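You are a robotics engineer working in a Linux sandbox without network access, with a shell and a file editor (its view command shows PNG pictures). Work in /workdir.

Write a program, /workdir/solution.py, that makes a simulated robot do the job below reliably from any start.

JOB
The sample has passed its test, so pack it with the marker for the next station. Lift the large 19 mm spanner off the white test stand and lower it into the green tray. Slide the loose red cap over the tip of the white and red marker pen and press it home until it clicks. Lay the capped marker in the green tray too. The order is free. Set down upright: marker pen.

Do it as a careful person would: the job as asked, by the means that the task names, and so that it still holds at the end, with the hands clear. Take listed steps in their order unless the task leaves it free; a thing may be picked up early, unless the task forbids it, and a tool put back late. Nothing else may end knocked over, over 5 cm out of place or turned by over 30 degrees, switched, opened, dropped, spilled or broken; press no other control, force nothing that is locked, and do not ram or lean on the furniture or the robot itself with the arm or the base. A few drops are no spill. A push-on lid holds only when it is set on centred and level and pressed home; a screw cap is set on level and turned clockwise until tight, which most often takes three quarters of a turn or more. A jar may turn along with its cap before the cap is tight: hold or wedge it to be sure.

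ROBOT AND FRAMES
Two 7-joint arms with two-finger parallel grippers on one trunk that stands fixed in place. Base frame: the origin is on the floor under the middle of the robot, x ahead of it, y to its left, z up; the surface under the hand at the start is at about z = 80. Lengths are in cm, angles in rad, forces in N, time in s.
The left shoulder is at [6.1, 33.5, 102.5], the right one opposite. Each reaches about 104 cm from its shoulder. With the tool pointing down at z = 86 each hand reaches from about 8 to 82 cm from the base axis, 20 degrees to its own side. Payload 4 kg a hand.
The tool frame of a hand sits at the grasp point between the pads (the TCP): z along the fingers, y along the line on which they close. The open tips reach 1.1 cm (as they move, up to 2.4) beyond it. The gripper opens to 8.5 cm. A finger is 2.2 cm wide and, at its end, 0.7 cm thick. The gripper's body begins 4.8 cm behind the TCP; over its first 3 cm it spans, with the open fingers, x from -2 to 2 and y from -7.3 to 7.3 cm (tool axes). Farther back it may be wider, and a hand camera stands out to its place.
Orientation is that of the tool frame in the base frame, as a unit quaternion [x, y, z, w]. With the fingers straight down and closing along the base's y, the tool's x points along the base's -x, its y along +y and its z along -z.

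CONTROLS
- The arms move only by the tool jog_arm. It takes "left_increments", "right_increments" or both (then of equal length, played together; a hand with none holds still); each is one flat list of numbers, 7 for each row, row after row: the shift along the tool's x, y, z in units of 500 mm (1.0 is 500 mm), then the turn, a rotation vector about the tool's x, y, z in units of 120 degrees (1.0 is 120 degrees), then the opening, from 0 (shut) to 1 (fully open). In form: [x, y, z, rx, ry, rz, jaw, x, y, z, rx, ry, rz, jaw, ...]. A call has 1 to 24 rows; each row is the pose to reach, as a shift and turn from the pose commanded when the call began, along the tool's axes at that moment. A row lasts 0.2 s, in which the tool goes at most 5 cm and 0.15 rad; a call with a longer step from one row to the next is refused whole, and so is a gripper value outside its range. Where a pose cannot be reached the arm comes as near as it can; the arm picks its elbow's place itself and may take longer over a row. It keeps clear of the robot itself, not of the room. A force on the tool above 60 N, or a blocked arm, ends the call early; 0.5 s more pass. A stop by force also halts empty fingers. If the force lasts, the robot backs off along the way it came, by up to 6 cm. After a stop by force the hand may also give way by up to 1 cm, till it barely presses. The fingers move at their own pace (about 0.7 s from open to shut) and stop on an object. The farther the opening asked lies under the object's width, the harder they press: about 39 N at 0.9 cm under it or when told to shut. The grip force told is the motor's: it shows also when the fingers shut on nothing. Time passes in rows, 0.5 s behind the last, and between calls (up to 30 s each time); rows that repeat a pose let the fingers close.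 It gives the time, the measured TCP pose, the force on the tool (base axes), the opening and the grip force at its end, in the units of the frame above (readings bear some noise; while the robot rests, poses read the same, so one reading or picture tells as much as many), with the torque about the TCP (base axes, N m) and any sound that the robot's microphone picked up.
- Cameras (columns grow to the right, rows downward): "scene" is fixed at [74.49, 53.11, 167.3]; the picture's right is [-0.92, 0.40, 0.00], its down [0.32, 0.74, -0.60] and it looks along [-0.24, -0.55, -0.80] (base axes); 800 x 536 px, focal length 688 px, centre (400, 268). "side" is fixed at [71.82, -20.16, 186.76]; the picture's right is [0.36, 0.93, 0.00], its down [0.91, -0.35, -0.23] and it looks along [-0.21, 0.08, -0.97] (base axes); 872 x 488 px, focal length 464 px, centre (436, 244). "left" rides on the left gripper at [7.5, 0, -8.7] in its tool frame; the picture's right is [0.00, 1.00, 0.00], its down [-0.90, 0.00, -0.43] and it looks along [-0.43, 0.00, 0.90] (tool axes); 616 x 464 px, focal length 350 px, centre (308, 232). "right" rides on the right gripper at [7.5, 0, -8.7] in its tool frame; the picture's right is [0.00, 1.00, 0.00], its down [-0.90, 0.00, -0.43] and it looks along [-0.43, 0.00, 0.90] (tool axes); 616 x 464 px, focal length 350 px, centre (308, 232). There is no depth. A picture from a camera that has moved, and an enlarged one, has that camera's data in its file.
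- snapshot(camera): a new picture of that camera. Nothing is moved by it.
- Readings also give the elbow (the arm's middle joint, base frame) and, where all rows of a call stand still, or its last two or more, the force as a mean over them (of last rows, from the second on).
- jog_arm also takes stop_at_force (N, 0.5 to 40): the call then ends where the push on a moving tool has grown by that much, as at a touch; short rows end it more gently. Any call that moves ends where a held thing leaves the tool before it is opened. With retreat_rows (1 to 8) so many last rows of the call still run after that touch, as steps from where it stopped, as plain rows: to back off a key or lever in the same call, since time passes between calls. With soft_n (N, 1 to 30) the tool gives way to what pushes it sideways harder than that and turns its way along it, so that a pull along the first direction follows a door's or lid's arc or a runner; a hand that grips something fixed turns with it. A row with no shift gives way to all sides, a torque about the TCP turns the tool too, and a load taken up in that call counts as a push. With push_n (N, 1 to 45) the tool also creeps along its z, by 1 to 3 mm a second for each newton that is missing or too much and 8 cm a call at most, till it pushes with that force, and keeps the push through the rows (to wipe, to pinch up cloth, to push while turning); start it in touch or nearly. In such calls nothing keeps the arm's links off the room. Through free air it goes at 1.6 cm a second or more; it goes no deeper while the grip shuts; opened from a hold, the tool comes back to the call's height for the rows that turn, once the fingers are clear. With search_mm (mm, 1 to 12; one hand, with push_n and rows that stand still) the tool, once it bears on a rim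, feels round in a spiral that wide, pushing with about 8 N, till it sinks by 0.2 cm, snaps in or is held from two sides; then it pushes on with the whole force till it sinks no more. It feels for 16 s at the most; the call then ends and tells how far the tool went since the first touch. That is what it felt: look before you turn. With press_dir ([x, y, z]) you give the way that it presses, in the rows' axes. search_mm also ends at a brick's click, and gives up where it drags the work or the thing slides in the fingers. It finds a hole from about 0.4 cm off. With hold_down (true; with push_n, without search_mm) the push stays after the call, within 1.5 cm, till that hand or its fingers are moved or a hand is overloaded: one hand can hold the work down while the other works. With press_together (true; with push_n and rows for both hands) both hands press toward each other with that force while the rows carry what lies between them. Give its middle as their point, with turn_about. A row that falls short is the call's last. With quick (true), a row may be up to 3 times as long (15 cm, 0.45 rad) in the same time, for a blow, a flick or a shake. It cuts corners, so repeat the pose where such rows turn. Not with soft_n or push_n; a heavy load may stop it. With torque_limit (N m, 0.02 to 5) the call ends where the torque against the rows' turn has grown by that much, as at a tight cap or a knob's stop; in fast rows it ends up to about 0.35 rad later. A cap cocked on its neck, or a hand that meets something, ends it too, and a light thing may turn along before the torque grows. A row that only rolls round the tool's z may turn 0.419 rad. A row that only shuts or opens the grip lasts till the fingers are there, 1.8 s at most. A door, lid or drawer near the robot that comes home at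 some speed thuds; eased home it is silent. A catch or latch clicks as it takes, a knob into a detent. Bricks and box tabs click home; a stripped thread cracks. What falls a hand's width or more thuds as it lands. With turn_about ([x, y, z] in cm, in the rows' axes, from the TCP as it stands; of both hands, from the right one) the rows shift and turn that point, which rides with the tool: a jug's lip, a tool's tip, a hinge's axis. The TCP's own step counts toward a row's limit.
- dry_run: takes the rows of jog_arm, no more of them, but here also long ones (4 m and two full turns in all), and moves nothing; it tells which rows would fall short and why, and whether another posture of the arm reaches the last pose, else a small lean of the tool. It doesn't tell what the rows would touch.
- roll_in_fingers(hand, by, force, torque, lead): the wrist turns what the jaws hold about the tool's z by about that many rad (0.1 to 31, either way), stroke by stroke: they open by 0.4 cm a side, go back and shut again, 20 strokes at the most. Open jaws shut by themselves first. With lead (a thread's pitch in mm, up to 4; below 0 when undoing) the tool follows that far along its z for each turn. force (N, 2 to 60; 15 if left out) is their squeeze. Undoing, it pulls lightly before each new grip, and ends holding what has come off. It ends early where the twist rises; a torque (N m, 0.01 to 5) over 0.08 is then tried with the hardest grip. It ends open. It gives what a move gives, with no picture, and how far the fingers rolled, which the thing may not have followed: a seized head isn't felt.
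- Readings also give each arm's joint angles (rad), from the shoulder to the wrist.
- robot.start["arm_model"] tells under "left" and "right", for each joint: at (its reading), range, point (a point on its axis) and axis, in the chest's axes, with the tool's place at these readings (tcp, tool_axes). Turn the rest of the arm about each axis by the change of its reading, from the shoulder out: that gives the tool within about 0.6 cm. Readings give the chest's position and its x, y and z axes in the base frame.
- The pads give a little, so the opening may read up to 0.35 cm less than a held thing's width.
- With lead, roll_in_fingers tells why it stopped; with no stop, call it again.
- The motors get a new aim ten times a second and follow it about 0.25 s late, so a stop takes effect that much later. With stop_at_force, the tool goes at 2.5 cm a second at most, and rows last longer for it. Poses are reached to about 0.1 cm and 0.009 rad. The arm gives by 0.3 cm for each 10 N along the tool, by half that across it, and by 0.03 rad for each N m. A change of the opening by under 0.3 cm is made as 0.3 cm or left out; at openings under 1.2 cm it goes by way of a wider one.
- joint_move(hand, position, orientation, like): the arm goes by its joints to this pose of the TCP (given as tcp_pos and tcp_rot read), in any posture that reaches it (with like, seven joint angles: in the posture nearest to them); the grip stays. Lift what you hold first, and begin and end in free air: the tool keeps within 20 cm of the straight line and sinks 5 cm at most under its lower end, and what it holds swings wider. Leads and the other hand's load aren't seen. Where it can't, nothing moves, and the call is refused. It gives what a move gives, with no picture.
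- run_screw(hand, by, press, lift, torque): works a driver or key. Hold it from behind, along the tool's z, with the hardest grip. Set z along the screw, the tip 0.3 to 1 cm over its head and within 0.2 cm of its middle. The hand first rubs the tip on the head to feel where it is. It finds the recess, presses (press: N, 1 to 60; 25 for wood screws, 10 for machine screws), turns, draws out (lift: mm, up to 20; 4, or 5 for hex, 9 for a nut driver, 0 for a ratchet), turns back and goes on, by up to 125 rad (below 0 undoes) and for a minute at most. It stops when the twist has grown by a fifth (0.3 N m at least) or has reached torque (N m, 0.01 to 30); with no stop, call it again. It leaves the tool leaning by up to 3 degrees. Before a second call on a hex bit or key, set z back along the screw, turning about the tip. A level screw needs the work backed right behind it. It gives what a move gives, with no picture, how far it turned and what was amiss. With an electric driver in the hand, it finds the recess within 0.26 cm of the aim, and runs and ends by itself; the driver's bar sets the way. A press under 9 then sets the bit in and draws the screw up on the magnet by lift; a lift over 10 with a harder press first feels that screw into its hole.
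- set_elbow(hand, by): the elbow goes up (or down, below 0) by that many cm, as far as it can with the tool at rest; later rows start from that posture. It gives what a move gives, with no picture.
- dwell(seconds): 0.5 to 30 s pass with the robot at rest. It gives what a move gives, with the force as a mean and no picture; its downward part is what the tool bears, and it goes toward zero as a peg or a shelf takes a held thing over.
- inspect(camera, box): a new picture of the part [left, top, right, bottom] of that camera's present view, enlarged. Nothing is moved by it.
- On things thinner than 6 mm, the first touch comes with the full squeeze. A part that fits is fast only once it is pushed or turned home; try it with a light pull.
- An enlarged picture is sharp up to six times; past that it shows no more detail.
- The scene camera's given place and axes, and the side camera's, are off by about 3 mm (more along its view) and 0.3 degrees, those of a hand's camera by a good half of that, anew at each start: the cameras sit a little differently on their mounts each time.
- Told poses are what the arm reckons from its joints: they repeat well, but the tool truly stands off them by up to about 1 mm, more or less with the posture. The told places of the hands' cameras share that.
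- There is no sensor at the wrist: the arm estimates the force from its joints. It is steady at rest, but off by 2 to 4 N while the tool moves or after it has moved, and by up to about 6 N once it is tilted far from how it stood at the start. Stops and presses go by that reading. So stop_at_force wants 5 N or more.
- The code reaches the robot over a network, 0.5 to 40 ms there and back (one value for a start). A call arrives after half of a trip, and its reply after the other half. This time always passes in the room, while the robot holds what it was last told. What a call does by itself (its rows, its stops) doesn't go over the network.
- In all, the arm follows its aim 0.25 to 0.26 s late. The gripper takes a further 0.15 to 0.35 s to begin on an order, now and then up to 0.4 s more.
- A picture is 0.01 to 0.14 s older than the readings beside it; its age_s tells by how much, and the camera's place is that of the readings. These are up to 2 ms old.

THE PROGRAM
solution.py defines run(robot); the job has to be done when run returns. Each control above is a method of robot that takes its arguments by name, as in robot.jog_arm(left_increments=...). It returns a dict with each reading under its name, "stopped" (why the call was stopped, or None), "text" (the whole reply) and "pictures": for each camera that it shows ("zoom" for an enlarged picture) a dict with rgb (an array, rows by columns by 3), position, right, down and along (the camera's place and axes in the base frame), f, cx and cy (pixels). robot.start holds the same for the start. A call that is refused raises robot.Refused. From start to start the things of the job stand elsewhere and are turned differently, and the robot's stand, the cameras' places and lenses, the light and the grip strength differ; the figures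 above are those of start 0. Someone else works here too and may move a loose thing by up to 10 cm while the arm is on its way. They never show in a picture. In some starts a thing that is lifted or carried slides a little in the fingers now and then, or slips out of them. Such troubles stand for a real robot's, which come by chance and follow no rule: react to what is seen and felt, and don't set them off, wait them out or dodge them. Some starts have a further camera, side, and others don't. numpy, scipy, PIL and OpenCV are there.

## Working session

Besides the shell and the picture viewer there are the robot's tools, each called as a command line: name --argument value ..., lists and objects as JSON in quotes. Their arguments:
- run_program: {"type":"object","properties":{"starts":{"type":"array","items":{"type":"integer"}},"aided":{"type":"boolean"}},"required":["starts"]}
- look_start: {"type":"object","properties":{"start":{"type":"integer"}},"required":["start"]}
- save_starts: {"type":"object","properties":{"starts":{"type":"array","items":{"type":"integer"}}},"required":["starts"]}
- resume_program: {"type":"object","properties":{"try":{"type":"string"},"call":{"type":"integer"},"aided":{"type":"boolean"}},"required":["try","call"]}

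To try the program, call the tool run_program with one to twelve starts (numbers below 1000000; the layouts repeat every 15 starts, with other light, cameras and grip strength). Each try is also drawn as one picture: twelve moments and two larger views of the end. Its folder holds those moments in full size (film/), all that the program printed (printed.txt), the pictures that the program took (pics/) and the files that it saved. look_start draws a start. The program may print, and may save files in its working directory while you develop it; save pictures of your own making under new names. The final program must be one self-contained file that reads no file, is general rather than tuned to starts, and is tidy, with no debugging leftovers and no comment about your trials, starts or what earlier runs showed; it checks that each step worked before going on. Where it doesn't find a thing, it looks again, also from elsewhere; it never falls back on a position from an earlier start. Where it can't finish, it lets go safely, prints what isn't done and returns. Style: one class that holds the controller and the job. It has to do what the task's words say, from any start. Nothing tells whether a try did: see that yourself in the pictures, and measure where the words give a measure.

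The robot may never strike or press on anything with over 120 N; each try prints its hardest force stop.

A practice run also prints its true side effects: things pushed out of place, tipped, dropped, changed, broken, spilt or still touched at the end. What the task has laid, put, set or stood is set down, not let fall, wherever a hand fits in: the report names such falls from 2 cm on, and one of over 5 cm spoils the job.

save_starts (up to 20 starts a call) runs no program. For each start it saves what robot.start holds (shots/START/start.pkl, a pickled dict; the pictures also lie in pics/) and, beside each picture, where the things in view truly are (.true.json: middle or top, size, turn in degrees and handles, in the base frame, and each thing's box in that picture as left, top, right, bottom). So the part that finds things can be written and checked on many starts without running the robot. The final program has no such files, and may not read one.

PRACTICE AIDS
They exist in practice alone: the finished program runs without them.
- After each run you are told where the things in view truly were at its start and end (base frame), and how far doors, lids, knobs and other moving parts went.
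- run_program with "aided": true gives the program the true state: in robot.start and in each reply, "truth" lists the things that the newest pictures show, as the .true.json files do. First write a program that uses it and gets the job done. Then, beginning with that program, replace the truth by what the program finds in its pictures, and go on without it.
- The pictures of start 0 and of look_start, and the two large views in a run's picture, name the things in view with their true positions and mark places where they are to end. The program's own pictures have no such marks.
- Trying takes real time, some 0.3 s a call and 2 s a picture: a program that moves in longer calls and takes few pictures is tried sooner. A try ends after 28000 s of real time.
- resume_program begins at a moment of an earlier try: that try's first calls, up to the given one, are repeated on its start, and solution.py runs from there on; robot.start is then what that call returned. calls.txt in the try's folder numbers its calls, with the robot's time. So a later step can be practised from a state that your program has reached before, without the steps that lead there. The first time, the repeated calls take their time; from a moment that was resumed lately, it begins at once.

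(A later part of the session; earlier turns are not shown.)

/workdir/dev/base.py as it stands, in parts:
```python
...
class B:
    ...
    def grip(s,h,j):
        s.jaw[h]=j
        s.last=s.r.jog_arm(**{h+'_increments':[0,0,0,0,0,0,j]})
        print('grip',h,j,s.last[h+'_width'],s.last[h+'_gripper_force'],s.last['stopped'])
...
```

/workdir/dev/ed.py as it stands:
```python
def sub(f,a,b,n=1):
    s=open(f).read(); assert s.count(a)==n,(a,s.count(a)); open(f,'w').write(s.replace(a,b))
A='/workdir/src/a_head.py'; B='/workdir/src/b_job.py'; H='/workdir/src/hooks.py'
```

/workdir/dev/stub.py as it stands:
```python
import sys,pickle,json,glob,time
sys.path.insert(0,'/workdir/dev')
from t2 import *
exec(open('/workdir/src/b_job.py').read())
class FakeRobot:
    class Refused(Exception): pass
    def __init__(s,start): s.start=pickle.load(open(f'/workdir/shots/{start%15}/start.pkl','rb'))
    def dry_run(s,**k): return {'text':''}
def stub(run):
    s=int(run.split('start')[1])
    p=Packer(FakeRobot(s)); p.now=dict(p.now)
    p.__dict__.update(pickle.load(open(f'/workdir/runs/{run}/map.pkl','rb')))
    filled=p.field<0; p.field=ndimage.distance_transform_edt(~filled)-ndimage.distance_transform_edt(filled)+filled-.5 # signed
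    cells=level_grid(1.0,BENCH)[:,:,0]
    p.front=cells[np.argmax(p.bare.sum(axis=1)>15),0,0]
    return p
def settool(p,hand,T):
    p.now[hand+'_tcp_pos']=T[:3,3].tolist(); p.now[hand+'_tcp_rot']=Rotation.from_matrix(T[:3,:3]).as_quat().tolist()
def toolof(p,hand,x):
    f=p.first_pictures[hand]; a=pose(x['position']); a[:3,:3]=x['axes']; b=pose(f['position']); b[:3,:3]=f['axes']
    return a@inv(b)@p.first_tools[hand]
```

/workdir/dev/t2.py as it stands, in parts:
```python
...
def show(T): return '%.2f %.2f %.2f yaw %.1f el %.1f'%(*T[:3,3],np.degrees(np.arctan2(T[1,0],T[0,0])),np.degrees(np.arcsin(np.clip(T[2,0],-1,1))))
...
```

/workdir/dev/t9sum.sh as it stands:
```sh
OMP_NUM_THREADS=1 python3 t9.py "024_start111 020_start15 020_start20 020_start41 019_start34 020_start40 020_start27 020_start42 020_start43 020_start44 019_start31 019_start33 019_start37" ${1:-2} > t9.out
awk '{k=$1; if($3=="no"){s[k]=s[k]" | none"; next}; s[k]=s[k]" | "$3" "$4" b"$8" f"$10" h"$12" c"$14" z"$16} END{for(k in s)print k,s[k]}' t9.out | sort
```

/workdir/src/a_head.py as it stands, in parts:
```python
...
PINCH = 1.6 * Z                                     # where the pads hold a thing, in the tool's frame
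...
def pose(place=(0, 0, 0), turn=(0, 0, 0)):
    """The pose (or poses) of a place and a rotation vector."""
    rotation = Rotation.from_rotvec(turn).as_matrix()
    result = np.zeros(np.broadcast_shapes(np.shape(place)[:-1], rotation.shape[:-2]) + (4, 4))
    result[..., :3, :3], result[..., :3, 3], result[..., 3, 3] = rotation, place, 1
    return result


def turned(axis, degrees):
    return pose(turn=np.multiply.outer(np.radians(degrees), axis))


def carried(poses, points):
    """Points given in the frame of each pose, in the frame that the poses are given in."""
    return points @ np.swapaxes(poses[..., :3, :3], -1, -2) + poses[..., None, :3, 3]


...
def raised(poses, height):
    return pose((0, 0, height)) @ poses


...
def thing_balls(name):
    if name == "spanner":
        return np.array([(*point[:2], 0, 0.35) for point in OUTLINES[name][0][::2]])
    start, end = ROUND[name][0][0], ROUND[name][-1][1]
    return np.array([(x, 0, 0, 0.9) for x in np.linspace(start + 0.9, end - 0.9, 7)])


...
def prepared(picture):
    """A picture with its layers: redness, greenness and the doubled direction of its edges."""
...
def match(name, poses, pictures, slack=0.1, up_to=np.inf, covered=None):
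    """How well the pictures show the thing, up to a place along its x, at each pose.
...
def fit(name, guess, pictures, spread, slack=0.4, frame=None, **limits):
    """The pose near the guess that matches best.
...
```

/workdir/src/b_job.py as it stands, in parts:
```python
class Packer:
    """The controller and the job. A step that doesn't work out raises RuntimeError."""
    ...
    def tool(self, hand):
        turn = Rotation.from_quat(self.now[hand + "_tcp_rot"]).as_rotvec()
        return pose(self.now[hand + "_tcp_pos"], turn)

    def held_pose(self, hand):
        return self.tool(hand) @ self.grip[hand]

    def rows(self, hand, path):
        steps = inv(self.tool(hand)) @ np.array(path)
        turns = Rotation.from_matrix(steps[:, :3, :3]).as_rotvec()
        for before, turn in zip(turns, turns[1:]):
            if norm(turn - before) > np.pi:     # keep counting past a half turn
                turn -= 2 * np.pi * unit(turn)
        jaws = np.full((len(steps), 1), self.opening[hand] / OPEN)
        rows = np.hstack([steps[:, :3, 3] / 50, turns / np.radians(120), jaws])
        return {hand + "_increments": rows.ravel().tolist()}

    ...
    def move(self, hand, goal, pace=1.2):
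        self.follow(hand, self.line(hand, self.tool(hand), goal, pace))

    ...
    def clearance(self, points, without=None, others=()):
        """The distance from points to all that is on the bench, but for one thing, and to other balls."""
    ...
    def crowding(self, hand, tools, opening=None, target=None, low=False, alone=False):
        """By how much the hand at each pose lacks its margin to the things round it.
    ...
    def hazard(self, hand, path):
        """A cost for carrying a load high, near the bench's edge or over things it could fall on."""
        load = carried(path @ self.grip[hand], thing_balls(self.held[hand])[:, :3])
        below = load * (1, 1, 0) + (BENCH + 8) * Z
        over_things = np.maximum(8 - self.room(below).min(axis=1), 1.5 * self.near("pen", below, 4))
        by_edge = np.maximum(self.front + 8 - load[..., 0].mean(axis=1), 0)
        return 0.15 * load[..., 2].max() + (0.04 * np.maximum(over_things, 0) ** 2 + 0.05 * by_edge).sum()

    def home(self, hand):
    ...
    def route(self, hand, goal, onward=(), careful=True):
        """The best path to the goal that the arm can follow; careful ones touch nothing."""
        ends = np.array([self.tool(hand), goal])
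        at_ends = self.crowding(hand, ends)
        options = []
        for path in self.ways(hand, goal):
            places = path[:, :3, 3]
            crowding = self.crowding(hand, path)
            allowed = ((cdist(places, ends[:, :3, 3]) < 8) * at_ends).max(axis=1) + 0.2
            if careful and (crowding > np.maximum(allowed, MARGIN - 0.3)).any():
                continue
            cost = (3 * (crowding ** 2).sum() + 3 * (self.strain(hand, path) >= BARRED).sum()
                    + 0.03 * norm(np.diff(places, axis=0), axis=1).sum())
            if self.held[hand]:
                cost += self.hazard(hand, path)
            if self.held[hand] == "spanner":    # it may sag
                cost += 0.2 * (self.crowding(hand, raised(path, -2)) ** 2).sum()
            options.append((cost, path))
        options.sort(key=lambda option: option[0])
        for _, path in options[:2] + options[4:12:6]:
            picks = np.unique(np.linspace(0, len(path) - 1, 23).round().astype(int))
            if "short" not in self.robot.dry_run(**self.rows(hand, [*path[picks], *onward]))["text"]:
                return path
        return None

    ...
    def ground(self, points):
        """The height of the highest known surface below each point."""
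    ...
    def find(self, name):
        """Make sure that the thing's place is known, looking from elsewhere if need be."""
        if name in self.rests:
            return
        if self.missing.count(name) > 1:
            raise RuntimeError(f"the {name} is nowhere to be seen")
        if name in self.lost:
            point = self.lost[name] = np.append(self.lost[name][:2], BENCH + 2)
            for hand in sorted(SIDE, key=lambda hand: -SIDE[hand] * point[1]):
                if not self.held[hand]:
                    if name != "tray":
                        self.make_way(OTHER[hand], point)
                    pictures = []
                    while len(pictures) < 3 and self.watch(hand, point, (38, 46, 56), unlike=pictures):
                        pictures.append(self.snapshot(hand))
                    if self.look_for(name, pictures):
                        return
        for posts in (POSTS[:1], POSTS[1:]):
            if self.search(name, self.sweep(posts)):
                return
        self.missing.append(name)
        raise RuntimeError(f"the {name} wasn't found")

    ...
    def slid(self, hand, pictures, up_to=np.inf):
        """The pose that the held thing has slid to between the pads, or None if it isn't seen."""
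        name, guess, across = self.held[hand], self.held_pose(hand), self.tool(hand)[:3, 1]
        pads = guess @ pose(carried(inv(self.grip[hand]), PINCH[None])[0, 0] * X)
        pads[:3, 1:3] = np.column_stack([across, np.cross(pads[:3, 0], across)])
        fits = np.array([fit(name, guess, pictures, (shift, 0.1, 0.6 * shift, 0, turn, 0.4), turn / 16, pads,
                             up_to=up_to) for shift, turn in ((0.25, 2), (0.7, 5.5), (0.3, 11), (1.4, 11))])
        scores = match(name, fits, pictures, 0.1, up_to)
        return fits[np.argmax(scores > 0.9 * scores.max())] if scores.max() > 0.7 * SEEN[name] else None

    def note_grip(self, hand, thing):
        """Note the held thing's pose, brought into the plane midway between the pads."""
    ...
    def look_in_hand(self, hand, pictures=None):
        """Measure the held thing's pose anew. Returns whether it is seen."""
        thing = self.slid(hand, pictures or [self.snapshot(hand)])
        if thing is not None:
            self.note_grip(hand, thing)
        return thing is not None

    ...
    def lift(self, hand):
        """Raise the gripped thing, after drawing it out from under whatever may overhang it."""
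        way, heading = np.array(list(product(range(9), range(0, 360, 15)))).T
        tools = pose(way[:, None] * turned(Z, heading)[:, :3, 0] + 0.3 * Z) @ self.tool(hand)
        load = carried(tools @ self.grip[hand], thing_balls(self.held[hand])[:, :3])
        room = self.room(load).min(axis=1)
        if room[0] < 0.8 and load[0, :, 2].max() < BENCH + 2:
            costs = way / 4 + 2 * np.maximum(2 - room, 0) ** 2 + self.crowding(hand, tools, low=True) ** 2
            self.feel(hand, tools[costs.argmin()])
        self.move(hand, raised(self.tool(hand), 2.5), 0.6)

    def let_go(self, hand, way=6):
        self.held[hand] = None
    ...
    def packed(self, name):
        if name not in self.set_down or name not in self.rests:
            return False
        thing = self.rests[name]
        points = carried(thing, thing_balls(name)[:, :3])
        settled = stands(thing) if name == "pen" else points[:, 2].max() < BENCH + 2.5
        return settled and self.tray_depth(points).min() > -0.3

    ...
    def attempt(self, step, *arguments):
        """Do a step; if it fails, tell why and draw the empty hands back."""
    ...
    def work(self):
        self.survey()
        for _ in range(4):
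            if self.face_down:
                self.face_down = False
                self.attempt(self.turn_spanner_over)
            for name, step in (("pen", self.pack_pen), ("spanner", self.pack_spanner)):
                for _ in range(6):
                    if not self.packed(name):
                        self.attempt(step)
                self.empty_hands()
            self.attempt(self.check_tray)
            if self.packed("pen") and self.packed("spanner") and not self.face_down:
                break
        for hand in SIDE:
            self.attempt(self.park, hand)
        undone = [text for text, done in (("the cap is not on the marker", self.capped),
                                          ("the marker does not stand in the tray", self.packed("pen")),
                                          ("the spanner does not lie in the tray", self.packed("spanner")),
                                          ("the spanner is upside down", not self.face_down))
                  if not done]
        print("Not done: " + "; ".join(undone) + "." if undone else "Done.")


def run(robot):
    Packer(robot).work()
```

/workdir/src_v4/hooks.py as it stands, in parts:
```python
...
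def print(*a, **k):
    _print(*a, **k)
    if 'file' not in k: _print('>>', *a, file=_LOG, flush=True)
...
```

View /workdir/dev/m.png

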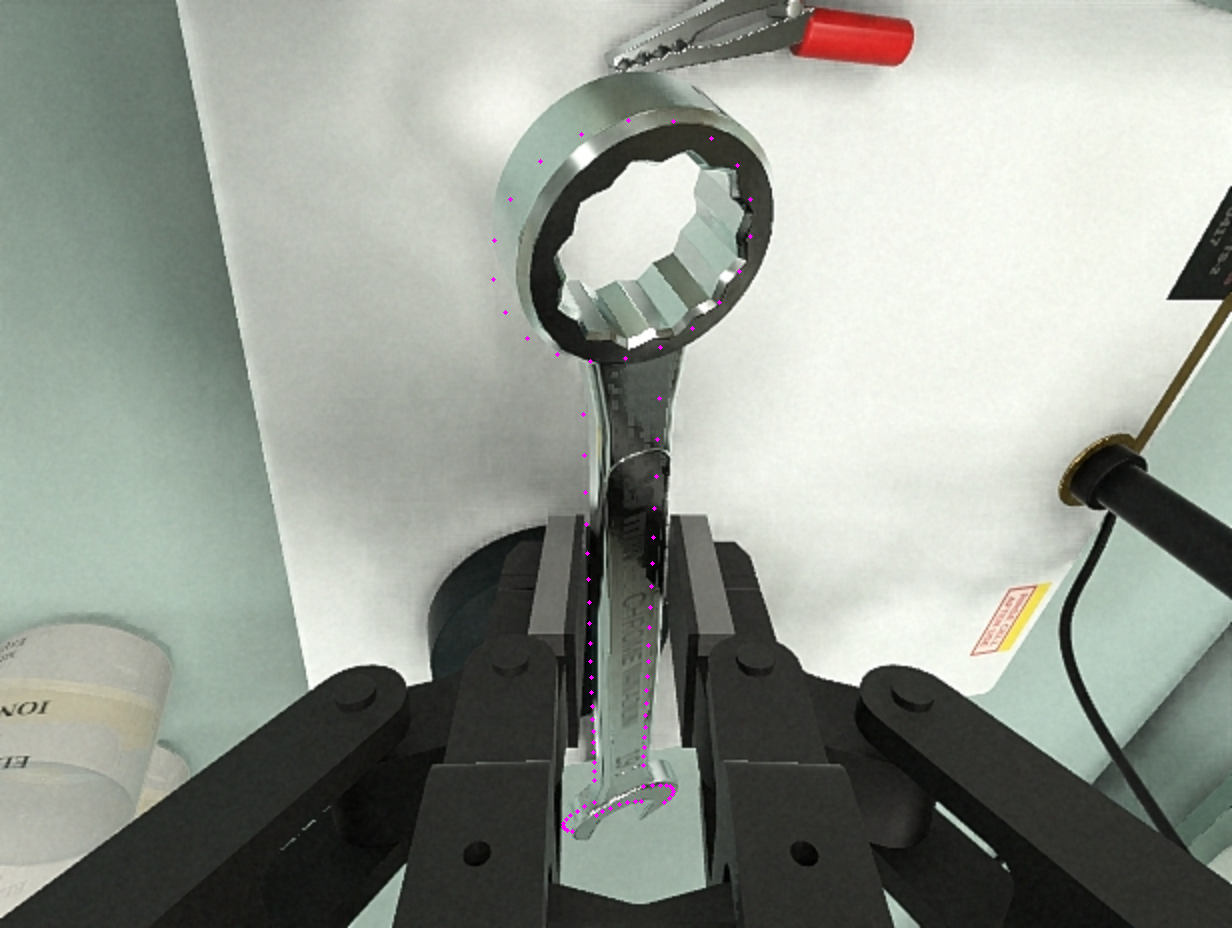

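```bash
cd /workdir/dev; cat > t11.py <<'E'
from stub import *
p=Packer(FakeRobot(214)); p.now=dict(p.now)
x=prepared([q for q in PP.run('031_start214')][-2])
p.now['right_tcp_pos']=[77.42,-18.64,89.41]; p.now['right_tcp_rot']=[0.659,0.734,0.048,0.158]
p.held['right']='spanner'; hand='right'
for d in ((0,0,0),(0,-.3,0),(0,0,.25)):
    p.note_grip('right',pose(np.add((78.2,-22.9,85.7+2.4),d))@turned(Z,-82))
    guess,across=p.held_pose(hand),p.tool(hand)[:3,1]
    pads = guess @ pose(carried(inv(p.grip[hand]), PINCH[None])[0, 0] * X)
    pads[:3, 1:3] = np.column_stack([across, np.cross(pads[:3, 0], across)])
    for a in (0,-8,8,-16,16):
        g=pads@turned(Y,a)@inv(pads)@guess
        f=fit('spanner',g,[x],(.4,.1,.25,0,3,.4),.2,pads)
        print(a,show(f),np.round([match('spanner',f[None],[x],s)[0] for s in (.05,.1,.2)],3))
    print()
E
python3 t11.py
```

```text
0 78.80 -24.04 87.65 yaw -82.2 el -2.4 [0.169 0.171 0.157]
-8 78.30 -23.89 89.47 yaw -84.2 el 6.5 [0.177 0.177 0.178]
8 79.04 -23.12 86.51 yaw -78.6 el -13.9 [0.251 0.25  0.238]
-16 78.27 -23.94 89.59 yaw -84.9 el 8.3 [0.152 0.168 0.177]
16 79.03 -23.15 86.58 yaw -78.6 el -13.5 [0.241 0.245 0.244]

0 78.71 -24.05 88.15 yaw -82.5 el -0.1 [0.167 0.164 0.145]
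-8 78.30 -23.89 89.47 yaw -84.3 el 6.4 [0.176 0.178 0.178]
8 79.03 -23.12 86.53 yaw -78.6 el -13.8 [0.251 0.25  0.239]
-16 78.07 -23.93 90.23 yaw -87.0 el 14.1 [0.165 0.176 0.19 ]
16 79.03 -23.11 86.53 yaw -78.6 el -13.9 [0.251 0.249 0.237]

0 78.70 -24.04 88.15 yaw -82.5 el -0.2 [0.167 0.164 0.145]
-8 78.28 -23.89 89.46 yaw -84.3 el 6.4 [0.177 0.178 0.178]
8 79.04 -23.12 86.52 yaw -78.6 el -13.9 [0.251 0.25  0.238]
-16 78.14 -23.83 90.15 yaw -85.3 el 10.7 [0.184 0.19  0.195]
16 79.02 -23.12 86.60 yaw -78.6 el -13.6 [0.241 0.243 0.243]
```

```bash
cd /workdir/dev; python3 - <<'E'
from ed import *
sub(B,'''        fits = np.array([fit(name, guess, pictures, (shift, 0.1, 0.6 * shift, 0, turn, 0.4), turn / 16, pads,
                             up_to=up_to) for shift, turn in ((0.25, 2), (0.7, 5.5), (0.3, 11), (1.4, 11))])
''','''        fits = np.array([fit(name, pads @ turned(Y, pivot) @ inv(pads) @ guess, pictures,
                             (size, 0.1, 0.6 * size, 0, 8 * size, 0.4), size / 2, pads, up_to=up_to)
                         for size, pivot in ((0.25, 0), (0.7, 0), (0.45, 12), (0.45, -12), (1.4, 0))])
''')
sub(B,'''        load = carried(tools @ self.grip[hand], thing_balls(self.held[hand])[:, :3])
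        room = self.room(load).min(axis=1)
''','''        load = self.load(hand, tools)
        room = self.room(load).min(axis=1)
''')
sub(B,'''        self.move(hand, raised(self.tool(hand), 2.5), 0.6)

''','''        rise = 2.5
        for _ in range(3):
            self.move(hand, raised(self.tool(hand), rise), 0.6)
            if self.held[hand] != "spanner" or not self.look_in_hand(hand):
                break
            # An end that has sagged must come free as well.
            rise = min(load[0, :, 2].min() + 2.2 - self.load(hand, self.tool(hand))[:, 2].min(), 3)
            if rise < 1:
                break

''')
sub(B,'''    def rows(self, hand, path):''','''    def load(self, hand, tools):
        """Points of the held thing, for each pose of the tool."""
        return carried(tools @ self.grip[hand], thing_balls(self.held[hand])[:, :3])

    def rows(self, hand, path):''')
sub(B,'''        """A cost for carrying a load high, near the bench's edge or over things it could fall on."""
        load = carried(path @ self.grip[hand], thing_balls(self.held[hand])[:, :3])
''','''        """A cost for carrying a load high, near the bench's edge or over things it could sag or fall on."""
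        load = self.load(hand, path)
''')
sub(B,'''        return 0.15 * load[..., 2].max() + (0.04 * np.maximum(over_things, 0) ** 2 + 0.05 * by_edge).sum()
''','''        costs = 0.04 * np.maximum(over_things, 0) ** 2 + 0.05 * by_edge
        if self.held[hand] == "spanner":
            sagged = load - norm(load - carried(path, PINCH[None]), axis=-1, keepdims=True) / 4 * Z
            room = np.minimum(self.clearance(sagged), sagged[..., 2] - self.ground(load))
            costs += 0.3 * np.maximum(1.5 - room.min(axis=1), 0) ** 2
        return 0.15 * load[..., 2].max() + costs.sum()
''')
sub(B,'''            if self.held[hand] == "spanner":    # it may sag
                cost += 0.2 * (self.crowding(hand, raised(path, -2)) ** 2).sum()
''','')
sub('t9.py',"[3:]\n","[5:]\n")
E
sh t9sum.sh 2; tail -3 t9.out
```

```text
019_start31  | tray=0 sag1.1/6.9 b6.7 f8.2 h4.6 c0.0 z90 | tray=0 sag1.3/7.1 b6.4 f7.8 h4.6 c0.0 z90
019_start33  | tray=0 sag1.0/5.5 b5.2 f6.6 h4.6 c0.0 z90 | tray=0 sag1.2/4.8 b5.4 f6.7 h4.6 c0.0 z90
019_start34  | tray=0 sag0.9/4.4 b4.8 f6.0 h4.6 c0.0 z90 | tray=0 sag1.4/6.7 b6.9 f8.4 h4.6 c0.0 z90
019_start37  | tray=0 sag0.9/5.8 b6.0 f7.5 h4.6 c0.1 z90 | tray=0 sag0.6/4.6 b4.8 f6.1 h4.6 c0.0 z90
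020_start15  | tray=1 sag2.7/7.4 b7.9 f8.8 h2.4 c0.0 z92 | tray=1 sag3.0/7.5 b7.9 f8.8 h2.4 c0.1 z93
020_start20  | tray=0 sag2.9/3.5 b4.5 f5.2 h2.6 c0.0 z92 | tray=0 sag2.4/2.2 b3.6 f4.0 h2.6 c0.1 z92
020_start27  | tray=0 sag0.9/6.1 b6.0 f7.4 h4.6 c0.0 z90 | tray=0 sag2.5/7.2 b7.5 f8.3 h2.6 c0.0 z92
020_start40  | tray=0 sag0.9/3.6 b4.0 f5.2 h4.6 c0.0 z90 | tray=0 sag0.9/3.5 b4.0 f5.2 h4.6 c0.0 z90
020_start41  | tray=1 sag2.4/7.2 b7.7 f8.6 h2.4 c0.0 z92 | tray=1 sag3.1/7.3 b8.1 f9.0 h2.5 c0.2 z93
020_start42  | tray=0 sag0.9/7.9 b7.5 f9.2 h4.6 c0.0 z90 | tray=0 sag1.1/6.5 b6.7 f8.2 h4.6 c0.0 z90
020_start43  | tray=0 sag0.9/8.7 b8.2 f9.8 h4.6 c0.0 z90 | tray=0 sag1.1/9.1 b8.1 f9.7 h4.6 c0.0 z90
020_start44  | tray=0 sag0.9/5.6 b5.7 f7.0 h4.6 c0.0 z90 | tray=0 sag1.1/7.4 b7.1 f8.7 h4.6 c0.0 z90
024_start111  | tray=0 sag2.2/5.6 b5.3 f7.3 h2.7 c0.5 z93 | tray=0 sag1.2/6.3 b6.4 f8.0 h4.6 c0.2 z90
019_start33 1 tray=0 sag1.2/4.8 rows 26 bottle 5.4 flat 6.7 head 4.6 crowd 0.0 top 90 turn 6 cpu 2.4
019_start37 0 tray=0 sag0.9/5.8 rows 19 bottle 6.0 flat 7.5 head 4.6 crowd 0.1 top 90 turn 6 cpu 1.9
019_start37 1 tray=0 sag0.6/4.6 rows 27 bottle 4.8 flat 6.1 head 4.6 crowd 0.0 top 90 turn 4 cpu 2.3
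```

```bash
cd /workdir; grep -h "meeting" runs/02[0-4]*/log.txt runs/019*/log.txt | cut -c1-140 | awk '{$1="";$2="";print}' | sort | uniq -c | head -30; grep -h "pick left cap" runs/02[0-4]*/log.txt | cut -c1-100 | head -20; ls dev
```

```text
      1   meeting (51.00 -11.46 87.28 h90.0 e35.0) right z [ 0. 0.64 -0.77] left z [-0.25 -0.79 -0.55] cpu 2.1
      1   meeting (55.64 -9.37 87.28 h105.0 e35.0) right z [-0.17 0.62 -0.76] left z [-0.04 -0.83 -0.55] cpu 1.4
      1   meeting (55.64 -9.37 87.28 h105.0 e35.0) right z [-0.17 0.62 -0.76] left z [-0.04 -0.83 -0.55] cpu 2.0
      1   meeting (55.73 -2.72 85.97 h105.0 e20.0) right z [ 0.14 0.46 -0.88] left z [-0.01 -0.92 -0.39] cpu 2.2
      1   meeting (55.73 -2.72 85.97 h105.0 e20.0) right z [ 0.14 0.47 -0.87] left z [-0.02 -0.92 -0.39] cpu 2.1
      1   meeting (56.00 -2.46 87.28 h90.0 e35.0) right z [ 0. 0.65 -0.76] left z [-0.26 -0.79 -0.55] cpu 2.4
      1   meeting (56.00 -2.82 85.97 h90.0 e20.0) right z [ 0.26 0.41 -0.88] left z [-0.33 -0.85 -0.4 ] cpu 1.9
      1   meeting (56.00 -2.82 85.97 h90.0 e20.0) right z [ 0.26 0.42 -0.87] left z [-0.25 -0.89 -0.39] cpu 2.2
      1   meeting (56.00 -9.46 87.28 h90.0 e35.0) right z [ 0. 0.57 -0.82] left z [-0.26 -0.79 -0.55] cpu 2.2
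      1   meeting (56.00 -9.46 87.28 h90.0 e35.0) right z [ 0. 0.64 -0.77] left z [-0.26 -0.79 -0.55] cpu 1.7
      1   meeting (56.00 -9.46 87.28 h90.0 e35.0) right z [ 0. 0.64 -0.77] left z [-0.26 -0.79 -0.55] cpu 2.2
      1   meeting (56.64 -9.37 87.28 h105.0 e35.0) right z [-0.18 0.68 -0.71] left z [-0.05 -0.83 -0.55] cpu 2.2
      1   meeting (57.00 -2.46 87.28 h90.0 e35.0) right z [ 0. 0.64 -0.77] left z [-0.34 -0.77 -0.54] cpu 2.3
      1   meeting (57.00 -2.82 85.97 h90.0 e20.0) right z [ 0.26 0.41 -0.87] left z [-0.24 -0.89 -0.39] cpu 2.3
      1   meeting (57.00 -2.82 85.97 h90.0 e20.0) right z [ 0.26 0.42 -0.87] left z [-0.25 -0.89 -0.39] cpu 2.0
      1   meeting (57.23 -2.13 87.28 h120.0 e35.0) right z [-0.29 0.5 -0.82] left z [ 0.18 -0.81 -0.55] cpu 2.1
      1   meeting (58.23 -2.13 87.28 h120.0 e35.0) right z [-0.29 0.5 -0.82] left z [ 0.09 -0.84 -0.54] cpu 2.4
      1   meeting (58.23 -2.13 87.28 h120.0 e35.0) right z [-0.41 0.71 -0.57] left z [ 0.08 -0.84 -0.54] cpu 2.4
      1   meeting (59.59 -7.44 85.97 h60.0 e20.0) right z [-0.28 0.51 -0.81] left z [ 0.79 -0.35 -0.5 ] cpu 2.1
      1   meeting (61.00 -1.82 85.97 h90.0 e20.0) right z [ 0.26 0.48 -0.84] left z [-0.25 -0.88 -0.39] cpu 2.2
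      1   meeting (61.00 -2.82 85.97 h90.0 e20.0) right z [ 0.26 0.42 -0.87] left z [-0.33 -0.85 -0.4 ] cpu 2.3
      1   meeting (61.00 -2.82 85.97 h90.0 e20.0) right z [ 0.26 0.48 -0.84] left z [-0.25 -0.89 -0.39] cpu 2.0
      1   meeting (61.00 -7.46 87.28 h90.0 e35.0) right z [ 0. 0.57 -0.82] left z [-0.25 -0.79 -0.55] cpu 1.9
      1   meeting (61.64 -2.37 87.28 h105.0 e35.0) right z [-0.15 0.55 -0.82] left z [-0.04 -0.83 -0.55] cpu 2.1
      1   meeting (61.73 -2.72 85.97 h105.0 e20.0) right z [ 0.14 0.46 -0.88] left z [-0.11 -0.91 -0.41] cpu 2.1
      1   meeting (61.73 2.28 85.97 h105.0 e20.0) right z [ 0.14 0.47 -0.87] left z [-0.01 -0.92 -0.39] cpu 2.2
      1   meeting (62.64 -16.37 87.28 h105.0 e35.0) right z [-0.18 0.68 -0.71] left z [-0.13 -0.83 -0.54] cpu 1.9
#26 53s pick left cap True grip (0.29 0.00 1.95 h180.0 e-69.7) w 2.04 cpu 0.7
#26 52s pick left cap True grip (0.19 0.00 2.04 h180.0 e-75.1) w 2.04 cpu 0.6
#26 52s pick left cap True grip (0.26 0.00 1.95 h-180.0 e-75.1) w 2.04 cpu 0.6
#26 52s pick left cap True grip (0.28 0.00 2.04 h-180.0 e-75.4) w 1.96 cpu 0.7
#26 53s pick left cap True grip (0.27 0.00 2.00 h180.0 e-75.2) w 1.96 cpu 0.6
#26 53s pick left cap True grip (0.23 0.00 2.06 h180.0 e-75.3) w 2.04 cpu 0.5
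#26 51s pick left cap True grip (0.34 0.00 1.89 h180.0 e-69.8) w 2.04 cpu 0.7
#26 52s pick left cap True grip (0.26 0.00 2.07 h-180.0 e-69.9) w 2.05 cpu 0.6
#26 51s pick left cap True grip (0.22 0.00 2.00 h-180.0 e-75.1) w 1.96 cpu 0.6
#26 49s pick left cap True grip (0.21 0.00 1.98 h180.0 e-75.2) w 2.03 cpu 0.6
#163 194s pick left cap True grip (-0.55 0.00 1.90 h-0.0 e-5.0) w 2.03 cpu 3.2
#26 51s pick left cap True grip (0.22 0.00 2.00 h-180.0 e-74.8) w 2.05 cpu 0.6
#26 52s pick left cap True grip (0.30 0.00 1.98 h-180.0 e-69.6) w 2.04 cpu 0.5
#26 53s pick left cap True grip (0.23 0.00 2.01 h-180.0 e-75.1) w 2.05 cpu 0.5
#26 53s pick left cap True grip (0.13 0.00 2.00 h180.0 e-75.0) w 1.96 cpu 0.5
#26 47s pick left cap True grip (0.28 0.00 2.00 h-180.0 e-70.0) w 2.05 cpu 0.5
arm.py
base.py
base2.py
build.sh
calls.py
ed.py
final_a.py
final_b.py
final_b_copy.py
four.py
inject.sh
m.png
m2.png
m_scene0.png
m_scene1.png
m_scene2.png
maps.py
mark.py
mont.py
per.py
pics.py
pl.py
slips.py
sp_test.py
stub.py
t1.py
t10.py
t11.py
t2.py
t3.py
t4.py
t5.py
t6.py
t7.py
t8.py
t9.out
t9.py
t9sum.sh
tab.py
tri.py
```

```bash
cd /workdir/dev; python3 - <<'E'
from ed import *
sub(B,'''        if self.missing.count(name) > 1:
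            raise RuntimeError(f"the {name} is nowhere to be seen")
''','')
sub(B,'''            for name, step in (("pen", self.pack_pen), ("spanner", self.pack_spanner)):
                for _ in range(6):
                    if not self.packed(name):
                        self.attempt(step)
''','''            for step, name, *parts in ((self.pack_pen, "pen", "cap", "marker"), (self.pack_spanner, "spanner")):
                for _ in range(6):
                    if not self.packed(name) and max(map(self.missing.count, (name, *parts, "tray"))) < 2:
                        self.attempt(step)
''')
E
cd ..; dev/build.sh dev; awk 'length>115' src/a_head.py src/b_job.py; python3 -c "import solution" ; rm -f log.txt calls.pkl
```

```text
1519 solution.py
```

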